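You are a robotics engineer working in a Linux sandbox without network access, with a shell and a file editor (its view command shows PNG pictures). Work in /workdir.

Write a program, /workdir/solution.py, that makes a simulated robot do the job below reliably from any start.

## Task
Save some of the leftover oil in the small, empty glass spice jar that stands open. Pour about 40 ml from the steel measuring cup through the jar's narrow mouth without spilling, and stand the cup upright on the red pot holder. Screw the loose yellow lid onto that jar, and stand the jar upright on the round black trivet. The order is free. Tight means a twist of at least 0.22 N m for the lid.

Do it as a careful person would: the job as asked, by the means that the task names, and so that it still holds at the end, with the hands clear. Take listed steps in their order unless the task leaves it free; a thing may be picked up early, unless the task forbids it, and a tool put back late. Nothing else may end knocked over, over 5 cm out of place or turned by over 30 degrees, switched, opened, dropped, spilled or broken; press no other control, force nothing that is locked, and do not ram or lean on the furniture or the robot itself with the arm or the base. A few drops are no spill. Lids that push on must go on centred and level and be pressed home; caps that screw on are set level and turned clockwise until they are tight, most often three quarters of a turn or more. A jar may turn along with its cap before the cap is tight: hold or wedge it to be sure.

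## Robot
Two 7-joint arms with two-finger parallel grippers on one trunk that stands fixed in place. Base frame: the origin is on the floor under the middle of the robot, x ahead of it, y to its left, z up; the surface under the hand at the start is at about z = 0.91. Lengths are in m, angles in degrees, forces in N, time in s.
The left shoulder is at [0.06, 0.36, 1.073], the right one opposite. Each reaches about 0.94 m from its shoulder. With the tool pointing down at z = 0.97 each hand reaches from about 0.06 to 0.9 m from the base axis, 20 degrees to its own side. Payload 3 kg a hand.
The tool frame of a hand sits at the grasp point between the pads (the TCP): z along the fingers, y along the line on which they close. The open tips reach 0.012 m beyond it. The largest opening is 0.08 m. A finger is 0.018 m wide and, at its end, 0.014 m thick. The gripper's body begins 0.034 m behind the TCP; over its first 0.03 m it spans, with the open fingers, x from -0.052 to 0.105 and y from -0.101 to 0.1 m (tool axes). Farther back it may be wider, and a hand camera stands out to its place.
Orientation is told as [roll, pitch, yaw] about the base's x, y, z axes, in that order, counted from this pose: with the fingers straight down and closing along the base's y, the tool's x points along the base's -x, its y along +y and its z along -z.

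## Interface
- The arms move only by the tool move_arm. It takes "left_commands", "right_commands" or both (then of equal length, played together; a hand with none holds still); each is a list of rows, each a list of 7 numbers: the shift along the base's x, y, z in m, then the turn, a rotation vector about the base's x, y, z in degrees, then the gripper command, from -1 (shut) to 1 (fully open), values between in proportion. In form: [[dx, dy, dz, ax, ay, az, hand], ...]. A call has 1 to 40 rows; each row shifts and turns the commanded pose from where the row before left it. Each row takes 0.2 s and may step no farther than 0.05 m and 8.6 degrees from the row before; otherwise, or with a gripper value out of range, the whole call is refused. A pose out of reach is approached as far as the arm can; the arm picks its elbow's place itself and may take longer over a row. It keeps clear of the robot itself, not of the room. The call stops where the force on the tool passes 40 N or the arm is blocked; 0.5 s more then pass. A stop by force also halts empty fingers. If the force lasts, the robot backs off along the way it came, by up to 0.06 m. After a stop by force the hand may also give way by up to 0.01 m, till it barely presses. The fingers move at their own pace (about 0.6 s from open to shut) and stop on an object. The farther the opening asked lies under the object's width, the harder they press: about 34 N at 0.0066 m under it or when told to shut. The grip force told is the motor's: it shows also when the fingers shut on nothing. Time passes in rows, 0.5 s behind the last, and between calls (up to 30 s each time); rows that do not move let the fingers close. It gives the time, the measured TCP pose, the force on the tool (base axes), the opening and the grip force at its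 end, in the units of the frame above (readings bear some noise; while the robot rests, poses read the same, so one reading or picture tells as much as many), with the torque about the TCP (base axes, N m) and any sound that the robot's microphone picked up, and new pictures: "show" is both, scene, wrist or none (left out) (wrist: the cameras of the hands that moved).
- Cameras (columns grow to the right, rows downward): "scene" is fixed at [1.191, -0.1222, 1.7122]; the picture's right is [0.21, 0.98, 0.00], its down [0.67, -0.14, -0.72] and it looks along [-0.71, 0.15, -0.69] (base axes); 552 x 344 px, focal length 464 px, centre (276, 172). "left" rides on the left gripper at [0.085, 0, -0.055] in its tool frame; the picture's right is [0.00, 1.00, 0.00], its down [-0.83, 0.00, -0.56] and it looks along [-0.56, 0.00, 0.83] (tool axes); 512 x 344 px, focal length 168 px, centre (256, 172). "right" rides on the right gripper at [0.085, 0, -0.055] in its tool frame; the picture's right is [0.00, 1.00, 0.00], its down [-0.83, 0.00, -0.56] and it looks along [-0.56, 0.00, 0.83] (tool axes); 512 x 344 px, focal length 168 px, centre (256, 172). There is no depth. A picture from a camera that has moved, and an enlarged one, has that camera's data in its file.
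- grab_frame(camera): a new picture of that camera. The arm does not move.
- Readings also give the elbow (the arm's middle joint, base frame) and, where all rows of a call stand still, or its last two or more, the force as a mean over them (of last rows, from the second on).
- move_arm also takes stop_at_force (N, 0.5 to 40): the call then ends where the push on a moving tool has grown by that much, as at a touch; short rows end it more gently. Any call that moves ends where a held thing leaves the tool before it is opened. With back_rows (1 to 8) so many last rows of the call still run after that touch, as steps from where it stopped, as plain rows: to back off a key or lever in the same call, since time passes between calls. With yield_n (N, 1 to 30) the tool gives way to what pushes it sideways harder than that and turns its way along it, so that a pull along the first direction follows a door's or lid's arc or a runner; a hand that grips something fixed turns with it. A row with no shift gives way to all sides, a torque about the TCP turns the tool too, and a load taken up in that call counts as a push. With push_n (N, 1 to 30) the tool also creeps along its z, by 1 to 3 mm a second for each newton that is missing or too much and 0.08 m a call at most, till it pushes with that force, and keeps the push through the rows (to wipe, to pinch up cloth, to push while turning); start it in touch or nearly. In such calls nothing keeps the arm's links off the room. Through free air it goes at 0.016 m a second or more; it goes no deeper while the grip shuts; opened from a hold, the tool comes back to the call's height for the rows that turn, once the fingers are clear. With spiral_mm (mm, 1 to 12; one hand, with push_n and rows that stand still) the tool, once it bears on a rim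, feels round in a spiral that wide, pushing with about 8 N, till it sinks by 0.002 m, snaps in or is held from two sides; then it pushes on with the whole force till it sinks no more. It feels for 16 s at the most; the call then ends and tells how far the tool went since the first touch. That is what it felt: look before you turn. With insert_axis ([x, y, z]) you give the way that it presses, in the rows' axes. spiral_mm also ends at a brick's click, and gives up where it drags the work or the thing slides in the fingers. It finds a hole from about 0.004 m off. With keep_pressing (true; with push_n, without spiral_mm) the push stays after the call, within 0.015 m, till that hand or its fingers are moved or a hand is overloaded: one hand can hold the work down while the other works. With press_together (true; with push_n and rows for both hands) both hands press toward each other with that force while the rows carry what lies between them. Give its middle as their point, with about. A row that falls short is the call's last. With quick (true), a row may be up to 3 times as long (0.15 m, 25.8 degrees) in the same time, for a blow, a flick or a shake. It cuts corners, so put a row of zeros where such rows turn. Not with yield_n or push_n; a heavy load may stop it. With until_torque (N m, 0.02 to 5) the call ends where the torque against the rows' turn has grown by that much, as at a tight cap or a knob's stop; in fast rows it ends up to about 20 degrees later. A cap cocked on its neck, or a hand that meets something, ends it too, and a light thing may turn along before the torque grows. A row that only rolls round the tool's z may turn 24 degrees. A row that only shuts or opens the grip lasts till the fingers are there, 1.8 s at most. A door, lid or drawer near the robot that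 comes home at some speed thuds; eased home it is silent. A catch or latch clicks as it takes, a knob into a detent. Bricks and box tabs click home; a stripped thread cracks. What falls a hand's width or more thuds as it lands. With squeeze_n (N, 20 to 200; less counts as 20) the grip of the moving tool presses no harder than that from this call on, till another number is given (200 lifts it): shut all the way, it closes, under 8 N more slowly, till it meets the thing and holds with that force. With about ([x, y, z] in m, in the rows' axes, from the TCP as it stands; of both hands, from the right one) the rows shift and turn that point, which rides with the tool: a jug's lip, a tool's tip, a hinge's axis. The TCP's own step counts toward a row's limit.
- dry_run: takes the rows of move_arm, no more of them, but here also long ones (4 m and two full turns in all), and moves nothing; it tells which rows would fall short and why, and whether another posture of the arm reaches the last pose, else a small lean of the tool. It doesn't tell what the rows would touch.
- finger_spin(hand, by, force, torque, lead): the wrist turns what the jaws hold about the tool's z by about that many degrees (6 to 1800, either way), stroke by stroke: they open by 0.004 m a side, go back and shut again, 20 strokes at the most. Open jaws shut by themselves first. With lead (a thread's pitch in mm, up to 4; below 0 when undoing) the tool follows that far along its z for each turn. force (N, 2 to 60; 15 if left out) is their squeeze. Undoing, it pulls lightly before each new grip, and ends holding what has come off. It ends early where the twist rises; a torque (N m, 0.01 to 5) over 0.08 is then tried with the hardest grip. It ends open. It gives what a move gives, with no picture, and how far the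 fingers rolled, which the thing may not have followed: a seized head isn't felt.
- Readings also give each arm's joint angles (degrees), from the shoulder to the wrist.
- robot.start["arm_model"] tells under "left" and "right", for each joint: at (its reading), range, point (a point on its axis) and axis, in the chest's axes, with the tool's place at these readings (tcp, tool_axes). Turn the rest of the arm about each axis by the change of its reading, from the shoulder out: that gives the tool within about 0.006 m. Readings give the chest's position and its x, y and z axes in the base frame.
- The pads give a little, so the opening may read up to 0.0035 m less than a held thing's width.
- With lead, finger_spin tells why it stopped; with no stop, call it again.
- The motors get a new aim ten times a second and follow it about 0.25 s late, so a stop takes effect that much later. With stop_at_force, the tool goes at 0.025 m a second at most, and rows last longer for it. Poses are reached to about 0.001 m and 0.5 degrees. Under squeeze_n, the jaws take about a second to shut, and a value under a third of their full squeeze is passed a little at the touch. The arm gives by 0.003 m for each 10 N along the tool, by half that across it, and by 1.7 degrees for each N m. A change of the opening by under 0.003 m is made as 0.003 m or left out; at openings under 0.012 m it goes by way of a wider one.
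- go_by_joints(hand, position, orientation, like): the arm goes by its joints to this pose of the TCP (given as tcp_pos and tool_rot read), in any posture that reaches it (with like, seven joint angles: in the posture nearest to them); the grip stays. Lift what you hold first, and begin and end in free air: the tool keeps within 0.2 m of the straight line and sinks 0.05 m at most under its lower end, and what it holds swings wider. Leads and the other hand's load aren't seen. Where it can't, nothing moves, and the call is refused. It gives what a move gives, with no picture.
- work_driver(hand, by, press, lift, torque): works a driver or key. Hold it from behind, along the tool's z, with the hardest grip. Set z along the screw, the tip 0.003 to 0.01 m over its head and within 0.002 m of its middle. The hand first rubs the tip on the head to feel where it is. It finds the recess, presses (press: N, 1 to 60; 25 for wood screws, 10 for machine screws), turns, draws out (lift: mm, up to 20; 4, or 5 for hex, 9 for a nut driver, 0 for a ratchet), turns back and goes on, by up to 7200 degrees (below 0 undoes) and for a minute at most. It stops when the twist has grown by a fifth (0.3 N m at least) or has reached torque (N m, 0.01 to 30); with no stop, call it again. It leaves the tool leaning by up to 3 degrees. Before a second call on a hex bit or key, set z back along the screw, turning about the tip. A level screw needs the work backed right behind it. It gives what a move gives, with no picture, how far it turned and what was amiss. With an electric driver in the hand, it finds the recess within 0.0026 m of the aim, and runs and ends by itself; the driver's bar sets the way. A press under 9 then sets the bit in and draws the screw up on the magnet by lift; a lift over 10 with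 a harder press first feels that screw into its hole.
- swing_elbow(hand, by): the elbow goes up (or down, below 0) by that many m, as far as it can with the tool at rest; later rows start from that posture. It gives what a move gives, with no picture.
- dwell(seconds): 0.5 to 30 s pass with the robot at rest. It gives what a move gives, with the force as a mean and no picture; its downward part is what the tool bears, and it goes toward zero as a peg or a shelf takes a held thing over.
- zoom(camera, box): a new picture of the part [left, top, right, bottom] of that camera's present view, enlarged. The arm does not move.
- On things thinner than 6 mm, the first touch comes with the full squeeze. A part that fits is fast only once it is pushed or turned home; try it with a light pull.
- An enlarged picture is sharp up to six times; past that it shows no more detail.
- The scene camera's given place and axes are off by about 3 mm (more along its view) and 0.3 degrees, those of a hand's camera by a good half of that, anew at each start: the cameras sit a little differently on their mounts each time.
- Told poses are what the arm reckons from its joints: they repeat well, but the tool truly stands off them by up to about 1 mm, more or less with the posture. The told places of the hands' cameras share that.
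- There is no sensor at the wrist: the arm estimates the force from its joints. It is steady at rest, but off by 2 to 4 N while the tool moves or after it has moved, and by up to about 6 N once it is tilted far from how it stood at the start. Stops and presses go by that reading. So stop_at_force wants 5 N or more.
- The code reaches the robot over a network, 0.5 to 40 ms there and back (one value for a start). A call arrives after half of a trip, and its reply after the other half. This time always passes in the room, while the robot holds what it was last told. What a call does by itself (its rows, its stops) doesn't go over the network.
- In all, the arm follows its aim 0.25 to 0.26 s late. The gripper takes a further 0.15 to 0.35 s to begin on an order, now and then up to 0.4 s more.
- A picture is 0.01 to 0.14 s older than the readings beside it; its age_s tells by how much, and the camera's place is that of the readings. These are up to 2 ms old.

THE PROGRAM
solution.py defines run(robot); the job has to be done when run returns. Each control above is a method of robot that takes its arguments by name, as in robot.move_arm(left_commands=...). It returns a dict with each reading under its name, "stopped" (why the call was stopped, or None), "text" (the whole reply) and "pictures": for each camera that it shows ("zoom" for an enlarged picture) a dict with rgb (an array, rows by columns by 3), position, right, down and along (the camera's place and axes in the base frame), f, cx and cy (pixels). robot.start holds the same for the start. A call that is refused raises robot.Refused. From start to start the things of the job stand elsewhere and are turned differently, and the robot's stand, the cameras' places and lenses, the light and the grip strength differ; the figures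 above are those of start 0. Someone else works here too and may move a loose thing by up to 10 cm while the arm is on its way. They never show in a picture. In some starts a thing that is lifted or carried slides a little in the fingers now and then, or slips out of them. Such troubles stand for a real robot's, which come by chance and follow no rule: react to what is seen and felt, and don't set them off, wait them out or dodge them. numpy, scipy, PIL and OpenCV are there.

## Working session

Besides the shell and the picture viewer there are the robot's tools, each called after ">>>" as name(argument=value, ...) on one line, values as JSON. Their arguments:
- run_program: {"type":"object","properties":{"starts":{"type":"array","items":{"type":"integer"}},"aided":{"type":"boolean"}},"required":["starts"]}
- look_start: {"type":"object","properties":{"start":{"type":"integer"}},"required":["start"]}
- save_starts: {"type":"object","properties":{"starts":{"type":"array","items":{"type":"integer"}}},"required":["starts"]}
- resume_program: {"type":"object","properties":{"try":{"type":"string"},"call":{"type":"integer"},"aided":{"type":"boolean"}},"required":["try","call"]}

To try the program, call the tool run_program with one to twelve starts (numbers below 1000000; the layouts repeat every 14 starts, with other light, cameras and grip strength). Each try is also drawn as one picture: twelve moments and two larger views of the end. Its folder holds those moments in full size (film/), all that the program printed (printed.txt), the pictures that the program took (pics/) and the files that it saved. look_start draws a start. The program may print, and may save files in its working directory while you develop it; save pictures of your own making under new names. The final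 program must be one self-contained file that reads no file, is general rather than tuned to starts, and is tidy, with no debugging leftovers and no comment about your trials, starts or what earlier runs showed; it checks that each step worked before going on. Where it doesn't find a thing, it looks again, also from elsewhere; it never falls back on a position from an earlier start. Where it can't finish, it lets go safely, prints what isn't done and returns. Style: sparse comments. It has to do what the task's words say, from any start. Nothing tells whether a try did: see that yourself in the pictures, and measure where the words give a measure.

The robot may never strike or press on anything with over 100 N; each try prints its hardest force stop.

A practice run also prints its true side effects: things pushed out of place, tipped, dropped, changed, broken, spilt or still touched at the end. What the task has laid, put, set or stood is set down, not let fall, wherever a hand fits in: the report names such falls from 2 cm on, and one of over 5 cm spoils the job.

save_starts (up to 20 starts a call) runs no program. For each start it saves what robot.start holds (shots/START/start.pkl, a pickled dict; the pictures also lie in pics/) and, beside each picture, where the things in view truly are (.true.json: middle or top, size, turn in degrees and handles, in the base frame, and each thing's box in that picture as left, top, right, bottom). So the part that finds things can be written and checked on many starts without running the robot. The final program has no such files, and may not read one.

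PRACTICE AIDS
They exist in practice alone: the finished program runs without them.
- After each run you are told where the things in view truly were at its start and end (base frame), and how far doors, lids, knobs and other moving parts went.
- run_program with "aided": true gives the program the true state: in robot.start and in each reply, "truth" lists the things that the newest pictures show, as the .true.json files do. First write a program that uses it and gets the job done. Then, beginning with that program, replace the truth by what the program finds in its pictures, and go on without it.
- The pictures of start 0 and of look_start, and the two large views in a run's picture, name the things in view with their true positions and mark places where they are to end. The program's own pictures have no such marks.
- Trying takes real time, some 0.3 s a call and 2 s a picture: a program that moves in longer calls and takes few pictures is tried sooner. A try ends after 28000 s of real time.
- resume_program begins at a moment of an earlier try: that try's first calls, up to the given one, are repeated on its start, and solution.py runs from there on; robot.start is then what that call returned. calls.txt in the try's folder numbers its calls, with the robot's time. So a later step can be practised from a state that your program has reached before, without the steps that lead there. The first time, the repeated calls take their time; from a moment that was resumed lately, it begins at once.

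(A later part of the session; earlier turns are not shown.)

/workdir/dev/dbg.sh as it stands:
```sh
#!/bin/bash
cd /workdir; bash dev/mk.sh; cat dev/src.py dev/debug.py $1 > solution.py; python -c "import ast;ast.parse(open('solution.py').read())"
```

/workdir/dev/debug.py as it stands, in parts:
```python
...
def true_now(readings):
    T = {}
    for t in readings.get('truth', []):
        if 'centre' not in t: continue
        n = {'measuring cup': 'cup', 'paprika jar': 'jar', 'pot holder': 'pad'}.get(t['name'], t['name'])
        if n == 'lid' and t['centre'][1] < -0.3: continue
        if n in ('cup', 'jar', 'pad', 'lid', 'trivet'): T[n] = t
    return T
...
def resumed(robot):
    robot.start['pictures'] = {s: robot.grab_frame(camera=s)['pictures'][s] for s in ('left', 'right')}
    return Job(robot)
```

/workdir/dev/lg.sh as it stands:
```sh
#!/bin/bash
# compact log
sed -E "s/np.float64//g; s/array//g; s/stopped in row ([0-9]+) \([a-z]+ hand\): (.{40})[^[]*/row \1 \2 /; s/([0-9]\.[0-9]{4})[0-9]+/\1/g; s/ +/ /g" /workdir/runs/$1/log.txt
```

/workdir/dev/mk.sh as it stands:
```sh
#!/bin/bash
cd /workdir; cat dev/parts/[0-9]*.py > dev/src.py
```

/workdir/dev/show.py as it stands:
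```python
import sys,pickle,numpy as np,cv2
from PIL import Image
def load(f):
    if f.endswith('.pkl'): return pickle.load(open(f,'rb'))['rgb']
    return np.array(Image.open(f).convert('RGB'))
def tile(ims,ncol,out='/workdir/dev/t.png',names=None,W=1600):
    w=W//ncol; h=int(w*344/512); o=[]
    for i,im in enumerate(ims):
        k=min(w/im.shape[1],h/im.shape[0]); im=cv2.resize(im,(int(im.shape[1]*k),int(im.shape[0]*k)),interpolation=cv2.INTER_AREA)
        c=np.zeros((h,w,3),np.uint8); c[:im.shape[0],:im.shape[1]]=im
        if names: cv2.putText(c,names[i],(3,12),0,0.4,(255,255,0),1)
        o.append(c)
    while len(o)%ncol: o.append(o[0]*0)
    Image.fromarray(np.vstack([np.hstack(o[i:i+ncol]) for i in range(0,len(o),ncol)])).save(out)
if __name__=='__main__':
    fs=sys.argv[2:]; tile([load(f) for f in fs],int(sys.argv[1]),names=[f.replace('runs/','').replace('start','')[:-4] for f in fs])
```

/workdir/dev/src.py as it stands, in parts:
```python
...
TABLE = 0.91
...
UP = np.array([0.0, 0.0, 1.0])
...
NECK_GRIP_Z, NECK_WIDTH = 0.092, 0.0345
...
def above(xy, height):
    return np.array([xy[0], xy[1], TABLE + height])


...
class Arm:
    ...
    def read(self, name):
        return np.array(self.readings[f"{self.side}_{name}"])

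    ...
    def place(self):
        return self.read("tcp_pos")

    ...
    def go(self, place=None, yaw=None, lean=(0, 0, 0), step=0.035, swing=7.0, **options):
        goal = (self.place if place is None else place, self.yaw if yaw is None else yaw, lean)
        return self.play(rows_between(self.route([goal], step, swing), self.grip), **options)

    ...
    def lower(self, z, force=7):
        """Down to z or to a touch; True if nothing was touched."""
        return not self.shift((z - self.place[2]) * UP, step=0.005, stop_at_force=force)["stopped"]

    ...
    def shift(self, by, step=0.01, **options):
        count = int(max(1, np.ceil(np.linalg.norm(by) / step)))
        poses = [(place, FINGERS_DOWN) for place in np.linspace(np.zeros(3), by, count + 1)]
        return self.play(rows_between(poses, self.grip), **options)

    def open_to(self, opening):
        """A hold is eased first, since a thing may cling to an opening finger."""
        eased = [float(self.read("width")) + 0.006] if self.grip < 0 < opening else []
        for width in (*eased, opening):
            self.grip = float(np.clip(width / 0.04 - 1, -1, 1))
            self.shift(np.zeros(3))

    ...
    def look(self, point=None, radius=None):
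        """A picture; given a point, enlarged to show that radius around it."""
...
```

View /workdir/runs/056_start530017/film.png

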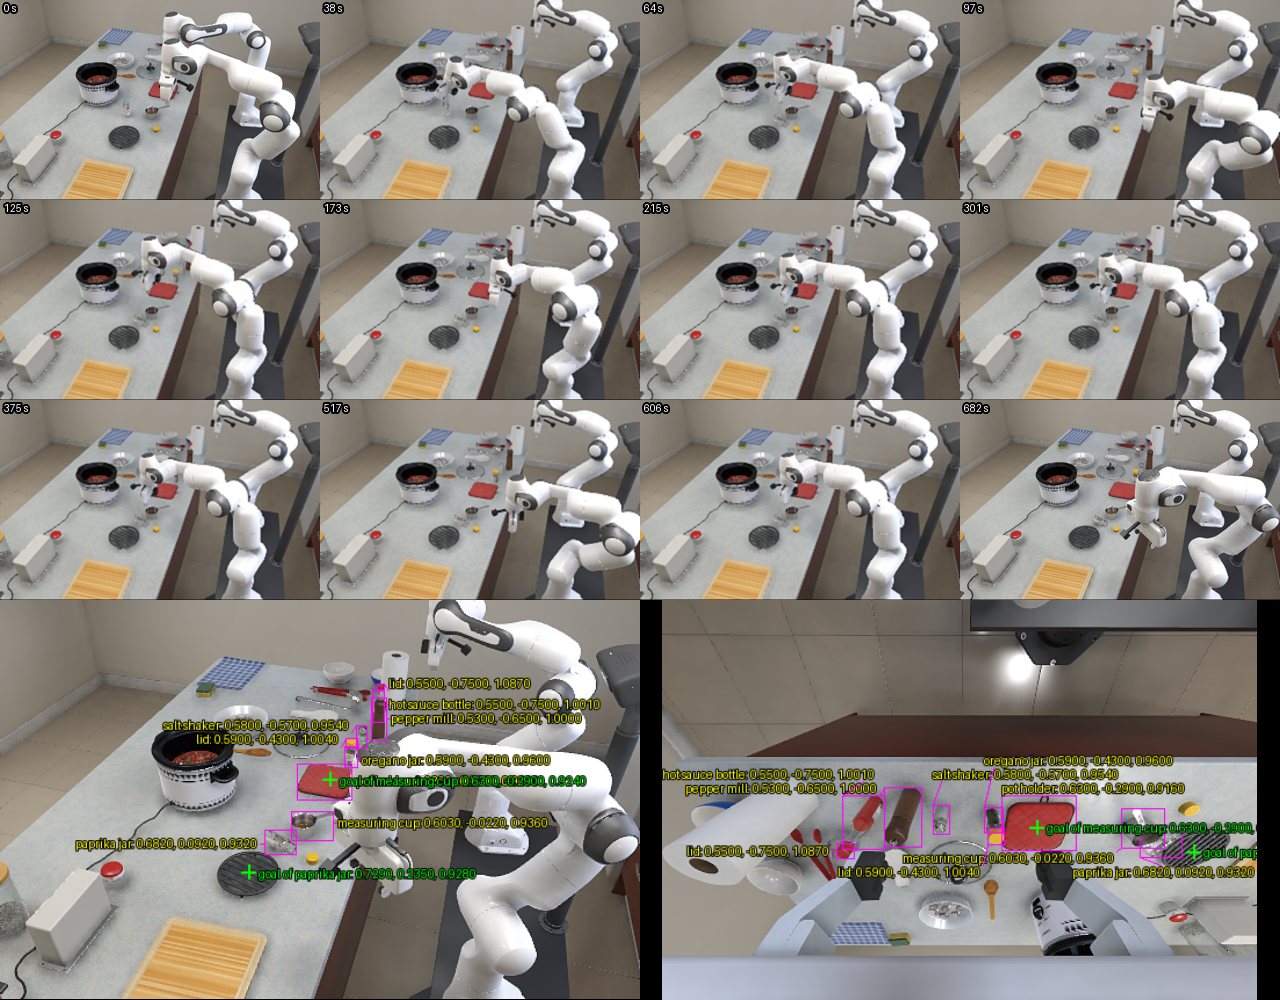

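View /workdir/runs/056_start530022/film.png

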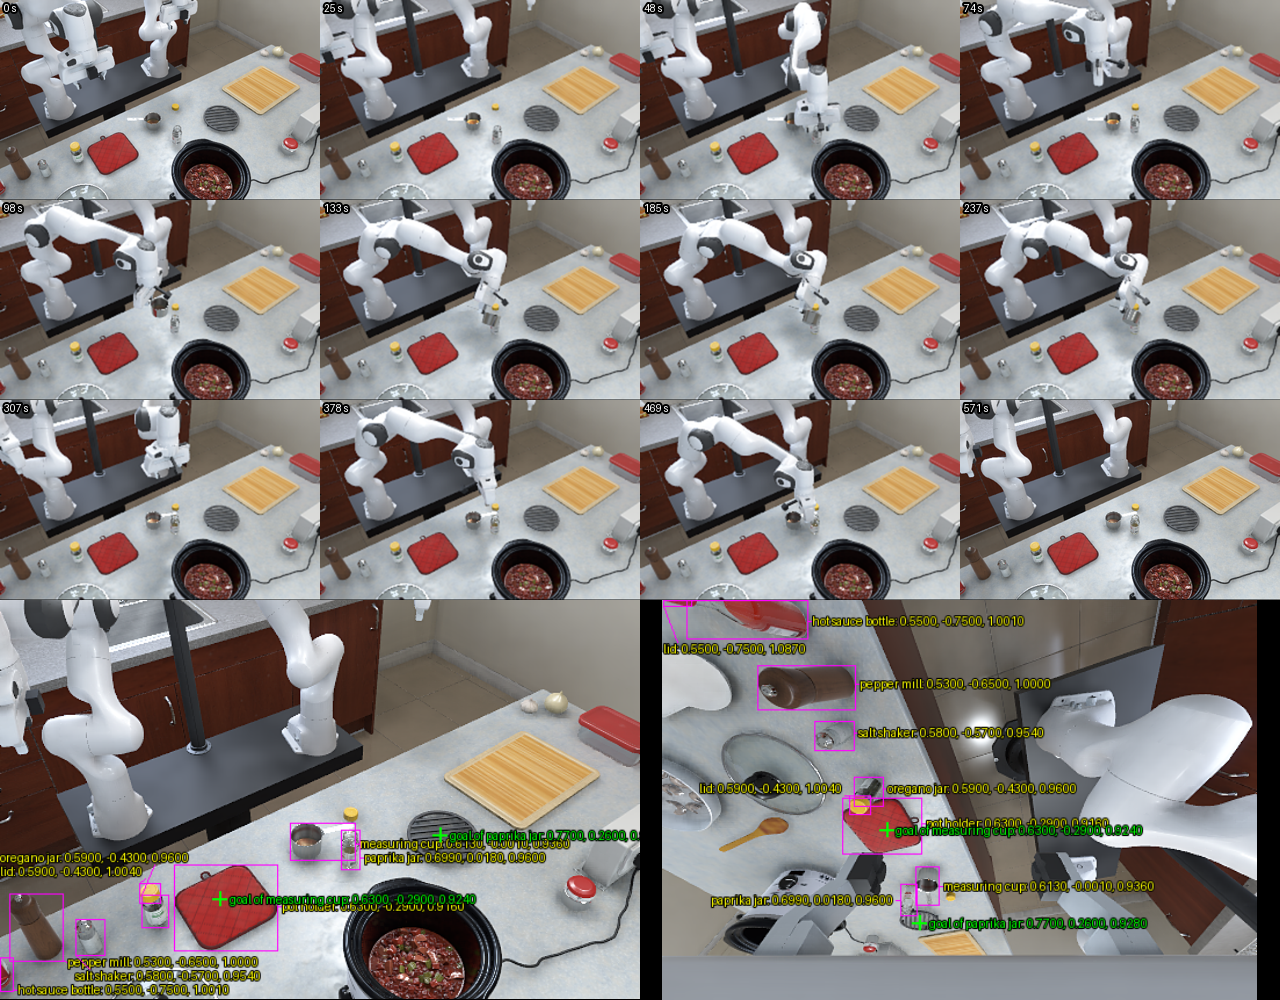

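```bash
cd /workdir; sed -n '10,48p' runs/056_start530017/calls.txt | tr '\n' ';'; ls runs/056_start530017/pics | grep png | head -14 | tr '\n' ' '; echo; sed -n '135,190p' runs/056_start530022/calls.txt | tr '\n' ';'; ls runs/056_start530017/film runs/056_start530022/film | tr '\n' ' '
```

```text
10 16.0 s move_arm;11 17.0 s dwell;12 17.0 s zoom;13 18.2 s move_arm;14 20.9 s go_by_joints;15 21.6 s move_arm;16 24.9 s go_by_joints;17 26.6 s move_arm;18 27.6 s dwell;19 27.6 s zoom;20 28.7 s move_arm;21 31.3 s go_by_joints;22 32.0 s move_arm;23 34.6 s go_by_joints;24 35.8 s move_arm;25 36.8 s dwell;26 36.8 s zoom;27 38.5 s move_arm;28 39.5 s dwell;29 39.5 s zoom;30 42.2 s move_arm;31 43.2 s dwell;32 43.2 s zoom;33 45.4 s move_arm;34 46.5 s move_arm;35 48.4 s move_arm;36 52.6 s move_arm;37 53.6 s move_arm;38 54.7 s move_arm;39 55.8 s move_arm;40 57.4 s move_arm;41 58.9 s move_arm;42 59.6 s move_arm;43 60.9 s move_arm;44 61.9 s dwell;45 61.9 s zoom;46 63.0 s move_arm;47 64.0 s dwell;48 64.0 s zoom;000_left.png 000_right.png 000_scene.png 004_left.png 006_right.png 014_zoom.png 023_zoom.png 031_zoom.png 035_zoom.png 038_zoom.png 054_zoom.png 058_zoom.png 060_left.png 063_zoom.png 
135 296.3 s move_arm;136 297.4 s move_arm;137 299.2 s move_arm;138 300.5 s move_arm;139 302.7 s go_by_joints;140 303.4 s move_arm;141 304.2 s move_arm;142 306.7 s go_by_joints;143 307.8 s move_arm;144 308.8 s dwell;145 308.8 s zoom;146 313.8 s move_arm;147 314.8 s dwell;148 314.8 s zoom;149 316.1 s move_arm;150 317.5 s move_arm;151 319.9 s go_by_joints;152 320.7 s move_arm;153 323.4 s go_by_joints;154 325.1 s move_arm;155 326.1 s dwell;156 326.1 s grab_frame;157 327.1 s move_arm;158 328.6 s go_by_joints;159 329.6 s move_arm;160 330.6 s dwell;161 330.6 s zoom;162 332.0 s move_arm;163 333.7 s move_arm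;164 334.7 s dwell;165 334.7 s zoom;166 335.6 s move_arm;167 339.5 s move_arm;168 340.6 s dwell;169 340.6 s zoom;170 341.5 s move_arm;171 343.4 s move_arm;172 344.5 s move_arm;173 346.3 s move_arm;174 347.2 s move_arm;175 348.5 s move_arm;176 351.1 s go_by_joints;177 351.8 s move_arm;178 352.5 s move_arm;179 355.2 s go_by_joints;180 356.9 s move_arm;181 357.9 s dwell;182 358.0 s grab_frame;183 359.0 s move_arm;184 360.6 s go_by_joints;185 361.5 s move_arm;186 362.5 s dwell;187 362.5 s zoom;188 363.9 s move_arm;189 365.0 s move_arm;190 366.1 s dwell;runs/056_start530017/film: 00_0s.png 01_38s.png 02_64s.png 03_97s.png 04_125s.png 05_173s.png 06_215s.png 07_301s.png 08_375s.png 09_517s.png 10_606s.png 11_682s.png  runs/056_start530022/film: 00_0s.png 01_25s.png 02_48s.png 03_74s.png 04_98s.png 05_133s.png 06_185s.png 07_237s.png 08_307s.png 09_378s.png 10_469s.png 11_571s.png 
```

```bash
cd /workdir; ls runs/056_start530022/pics | grep png | sed -n '38,52p' | tr '\n' ' '; a=runs/056_start530017/pics; b=runs/056_start530022/pics; python dev/show.py 3 $a/035_zoom.png $a/038_zoom.png $a/054_zoom.png $(ls $b/*.png | sed -n '43,45p'); python - <<'EOF'
import json
for n in ('035','038','054'):
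    d=json.load(open(f'/workdir/runs/056_start530017/pics/{n}_zoom.json')); print(n,{k:d[k] for k in d if k in('position','along')})
EOF
```

```text
178_zoom.png 181_zoom.png 190_right.png 195_zoom.png 199_zoom.png 204_zoom.png 217_right.png 223_zoom.png 227_zoom.png 231_zoom.png 245_right.png 250_zoom.png 254_zoom.png 259_zoom.png 272_right.png 035 {'position': [0.8275, 0.0229, 1.1657], 'along': [-0.2557, 0.1129, -0.9601]}
038 {'position': [0.8417, 0.0162, 1.1177], 'along': [-0.2554, 0.1124, -0.9603]}
054 {'position': [0.7102, 0.0809, 1.1651], 'along': [-0.5576, 0.0339, -0.8294]}
```

View /workdir/dev/t.png

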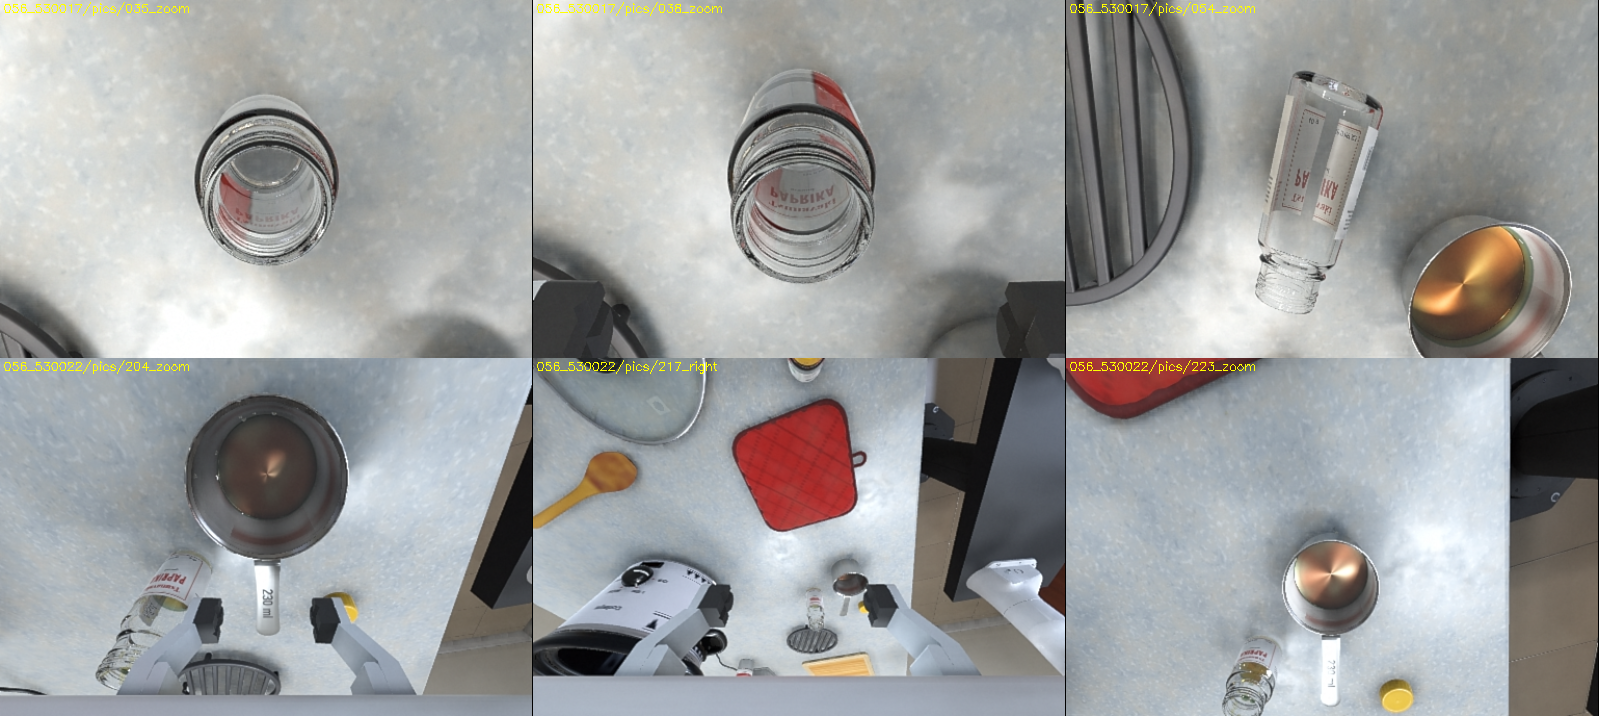

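```bash
cd /workdir; cat > dev/p_held.py <<'EOF'


def run(robot):
    job = resumed(robot); L = job.left; L.grip = -1.0
    def show(tag):
        L.look(); L.look(L.place - 0.045 * UP, 0.06)
        print(tag, L.place, L.read('width'), L.lean, L.yaw, true_now(L.readings).get('jar'))
    show('carried')
    for k in range(2):
        print(L.lower(TABLE + NECK_GRIP_Z - 0.005, force=5)); show('lowered')
    L.open_to(0.08); show('opened')
EOF
bash dev/dbg.sh dev/p_held.py
```

```text
(no output)
```

>>> resume_program(try="056_start530017", call=36, aided=true)

```text
start 530017: the program ran to its end; ended at 66 s after 22 calls; force stops 0; side effects: spice jar tipped; picture: runs/057_start530017/film.png
truly, at the start (base frame, m): measuring cup middle [0.603, -0.022, 0.936], turned -140.0 degrees; paprika jar middle [0.794, 0.037, 0.96], turned -113.0 degrees; pot holder middle [0.63, -0.29, 0.916], turned 90.0 degrees; trivet top [0.729, 0.235, 0.928], turned -14.0 degrees; lid middle [0.59, -0.43, 1.004], turned 90.0 degrees; lid middle [0.57, 0.12, 0.919], turned 90.0 degrees; oregano jar middle [0.59, -0.43, 0.96], turned 90.0 degrees; trivet middle [0.729, 0.235, 0.919], turned -14.0 degrees
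truly, at the end (base frame, m): measuring cup middle [0.603, -0.022, 0.936], turned -140.0 degrees; paprika jar middle [0.684, 0.092, 0.932], turned -111.0 degrees; pot holder middle [0.63, -0.29, 0.916], turned 90.0 degrees; trivet top [0.729, 0.235, 0.928], turned -14.0 degrees; lid middle [0.57, 0.12, 0.919], turned 90.0 degrees; trivet middle [0.729, 0.235, 0.919], turned -14.0 degrees; lid middle [0.55, -0.75, 1.087], turned 90.0 degrees; stoneware crock middle [1.05, -0.1, 1.043], turned -19.0 degrees; slow cooker middle [1.05, -0.1, 0.998], turned -19.0 degrees; pepper mill middle [0.53, -0.65, 1.0], turned 90.0 degrees; lid middle [0.59, -0.43, 1.004], turned 90.0 degrees; heat dial middle [1.006, -0.226, 0.978], turned to 0.0 degrees (shut 0.0, open 180.0); salt shaker middle [0.58, -0.57, 0.954], turned 90.0 degrees; oregano jar middle [0.59, -0.43, 0.96], turned 90.0 degrees; hot sauce bottle middle [0.55, -0.75, 1.001], turned 90.0 degrees
truly, parts that move: heat dial turns from 0 (shut) to 180 (open) degrees: 0 at the start, 0 to 0 on the way, 0 at the end; kitchen timer's dial turns from 0 (shut) to 355 (open) degrees: 0 at the start, 0 to 0 on the way, 0 at the end
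carried [0.7099 0.0801 1.0192] 0.0325 [ -7.1876 -16.7218   0.    ] -203.8679651585495 {'name': 'paprika jar', 'centre': [0.726, 0.075, 0.962], 'size': [0.043, 0.043, 0.1], 'yaw': -109.0, 'tilt': 20, 'foot_top_z': [0.908, 1.017]}
False
lowered [0.7101 0.0799 1.019 ] 0.0325 [ -7.1876 -16.7218   0.    ] -203.86796515854945 {'name': 'paprika jar', 'centre': [0.726, 0.074, 0.962], 'size': [0.043, 0.043, 0.1], 'yaw': -109.0, 'tilt': 20, 'foot_top_z': [0.908, 1.017]}
False
lowered [0.7101 0.0799 1.019 ] 0.0325 [ -7.0946 -16.7629   0.    ] -203.8519476783989 {'name': 'paprika jar', 'centre': [0.726, 0.074, 0.962], 'size': [0.043, 0.043, 0.1], 'yaw': -109.0, 'tilt': 20, 'foot_top_z': [0.908, 1.017]}
opened [0.7101 0.0799 1.019 ] 0.08 [ -7.0946 -16.7629   0.    ] -203.8519476783989 {'name': 'paprika jar', 'centre': [0.684, 0.092, 0.932], 'size': [0.043, 0.043, 0.1], 'yaw': -111.0, 'tilt': 90, 'foot_top_z': [0.909, 0.954]}
```

```bash
cd /workdir; python dev/show.py 2 runs/057_start530017/00[12]*.pkl; bash dev/lg.sh 057_start530017 | cut -c1-200 | head; cat > dev/p_held2.py <<'EOF'


def run(robot):
    job = resumed(robot); L = job.left; L.grip = -1.0
    def show(tag):
        L.look(); L.look(L.place - 0.045 * UP, 0.06); j = true_now(L.readings).get('jar')
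        print(tag, L.place, L.read('width'), L.read('contact_force'), j and (j['centre'], j['tilt'], j['foot_top_z']))
    show('gripped')
    L.shift((TABLE + NECK_GRIP_Z + 0.018 - L.place[2]) * UP, step=0.003); show('lifted')
    start = L.place; goal = above([0.71, 0.08], NECK_GRIP_Z + 0.018)
    for k in (1, 2, 3):
        print(L.go(start + (goal - start) * k / 3, lean=L.lean, step=0.008, stop_at_force=10)['stopped']); show('carry')
EOF
bash dev/dbg.sh dev/p_held2.py
```

```text
[001] t=54 look left show at [0.7099 0.0801 1.0191] yaw -204 q [ 18 22 5 102 -3 37 -178] elb [0.24 0.29 1.33] {'cup': [0.603, -0.022, 0.936, -140.0, 0], 'jar': [0.726, 0.075, 0.962, -109.0, 20], 'lid'
[002] t=55 look left show at [0.7099 0.0801 1.0192] yaw -204 q [ 18 22 5 102 -3 37 -178] elb [0.24 0.29 1.33] {'cup': [0.603, -0.022, 0.936, -140.0, 0], 'jar': [0.726, 0.075, 0.962, -109.0, 20], 'lid'
 !! left move_arm row 2 the force on the tool changed by as much [] [0.7101 0.0799 1.019 ] 0.0325
 . left lower [0.997] {'force': 5} at [0.7101 0.0799 1.019 ] yaw -203.9 w 0.0325 g 27.7 F [-0.2 -0.6 -0.7] Tz 0.14 0.01 t=56
[003] t=57 look left show at [0.7101 0.0799 1.019 ] yaw -204 q [ 18 22 5 102 -3 37 -178] elb [0.24 0.29 1.34] {'cup': [0.603, -0.022, 0.936, -140.0, 0], 'jar': [0.726, 0.074, 0.962, -109.0, 20], 'lid'
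[004] t=58 look left show at [0.7101 0.0799 1.019 ] yaw -204 q [ 18 22 5 102 -3 37 -178] elb [0.24 0.29 1.34] {'cup': [0.603, -0.022, 0.936, -140.0, 0], 'jar': [0.726, 0.074, 0.962, -109.0, 20], 'lid'
 !! left move_arm row 2 the force on the tool changed by as much [] [0.7101 0.0799 1.019 ] 0.0325
 . left lower [0.997] {'force': 5} at [0.7101 0.0799 1.019 ] yaw -203.8 w 0.0325 g 27.9 F [-0.3 -0.9 -0.5] Tz 0.14 0.02 t=59
[005] t=60 look left show at [0.7101 0.0799 1.019 ] yaw -204 q [ 18 22 5 102 -3 37 -178] elb [0.24 0.29 1.34] {'cup': [0.603, -0.022, 0.936, -140.0, 0], 'jar': [0.726, 0.074, 0.962, -109.0, 20], 'lid'
[006] t=61 look left show at [0.7101 0.0799 1.019 ] yaw -204 q [ 18 22 5 102 -3 37 -178] elb [0.24 0.29 1.34] {'cup': [0.603, -0.022, 0.936, -140.0, 0], 'jar': [0.726, 0.074, 0.962, -109.0, 20], 'lid'
```

View /workdir/dev/t.png

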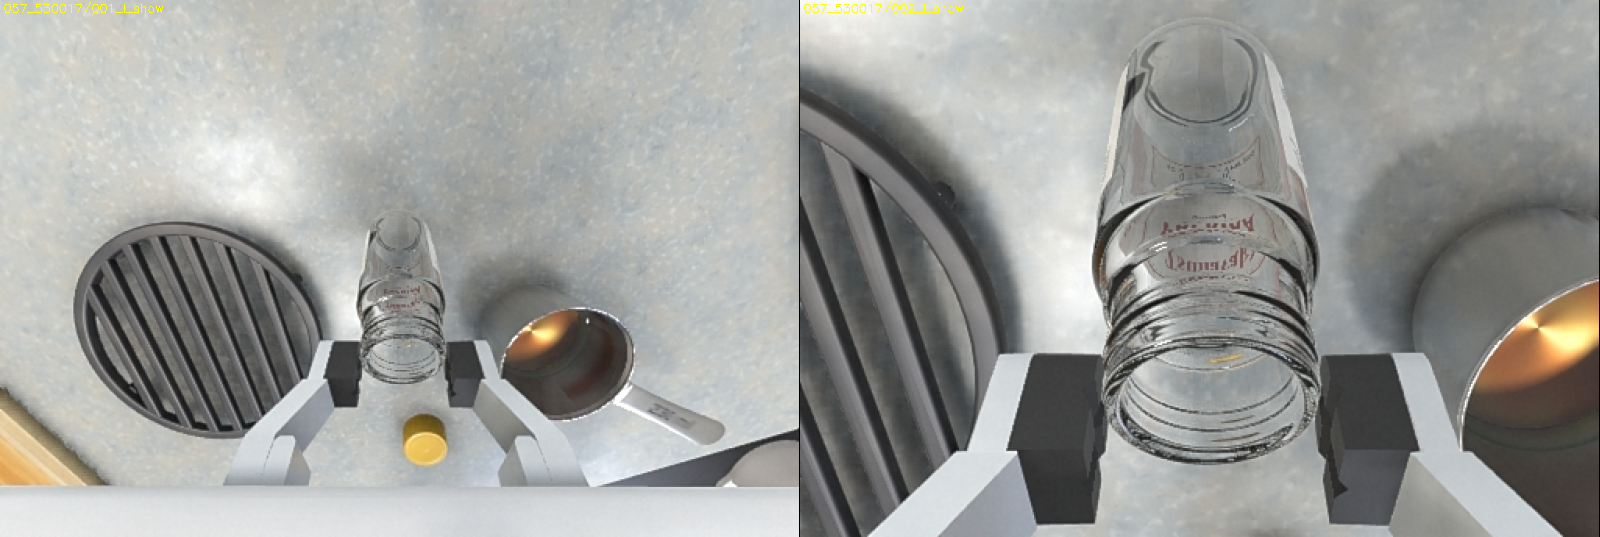

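>>> resume_program(try="056_start530017", call=34, aided=true)

```text
start 530017: the program ran to its end; ended at 64 s after 26 calls; force stops 0; side effects: spice jar is still touched; picture: runs/058_start530017/film.png
truly, at the start (base frame, m): measuring cup middle [0.603, -0.022, 0.936], turned -140.0 degrees; paprika jar middle [0.794, 0.037, 0.96], turned -113.0 degrees; pot holder middle [0.63, -0.29, 0.916], turned 90.0 degrees; trivet top [0.729, 0.235, 0.928], turned -14.0 degrees; lid middle [0.59, -0.43, 1.004], turned 90.0 degrees; lid middle [0.57, 0.12, 0.919], turned 90.0 degrees; oregano jar middle [0.59, -0.43, 0.96], turned 90.0 degrees; trivet middle [0.729, 0.235, 0.919], turned -14.0 degrees
truly, at the end (base frame, m): measuring cup middle [0.603, -0.022, 0.936], turned -140.0 degrees; paprika jar middle [0.726, 0.073, 0.963], turned -109.0 degrees; pot holder middle [0.63, -0.29, 0.916], turned 90.0 degrees; trivet top [0.729, 0.235, 0.928], turned -14.0 degrees; lid middle [0.57, 0.12, 0.919], turned 90.0 degrees; trivet middle [0.729, 0.235, 0.919], turned -14.0 degrees; lid middle [0.55, -0.75, 1.087], turned 90.0 degrees; stoneware crock middle [1.05, -0.1, 1.043], turned -19.0 degrees; slow cooker middle [1.05, -0.1, 0.998], turned -19.0 degrees; pepper mill middle [0.53, -0.65, 1.0], turned 90.0 degrees; lid middle [0.59, -0.43, 1.004], turned 90.0 degrees; heat dial middle [1.006, -0.226, 0.978], turned to 0.0 degrees (shut 0.0, open 180.0); salt shaker middle [0.58, -0.57, 0.954], turned 90.0 degrees; oregano jar middle [0.59, -0.43, 0.96], turned 90.0 degrees; hot sauce bottle middle [0.55, -0.75, 1.001], turned 90.0 degrees
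truly, parts that move: heat dial turns from 0 (shut) to 180 (open) degrees: 0 at the start, 0 to 0 on the way, 0 at the end; kitchen timer's dial turns from 0 (shut) to 355 (open) degrees: 0 at the start, 0 to 0 on the way, 0 at the end
gripped [0.7942 0.0368 1.0017] 0.0357 [-0.1  0.5  0.4] ([0.794, 0.037, 0.96], 0, [0.91, 1.01])
lifted [0.794  0.0369 1.0204] 0.0325 [-0.6 -0.3 -2.1] ([0.795, 0.037, 0.96], 0, [0.91, 1.01])
None
carry [0.7655 0.0519 1.0205] 0.0325 [-0.4  0.4  2.6] ([0.78, 0.046, 0.962], 17, [0.908, 1.017])
None
carry [0.7385 0.0653 1.0191] 0.0325 [0.2 0.5 0. ] ([0.756, 0.059, 0.962], 21, [0.907, 1.017])
None
carry [0.7099 0.0795 1.0204] 0.0325 [ 0.2 -0.8 -1.2] ([0.726, 0.073, 0.963], 20, [0.908, 1.018])
```

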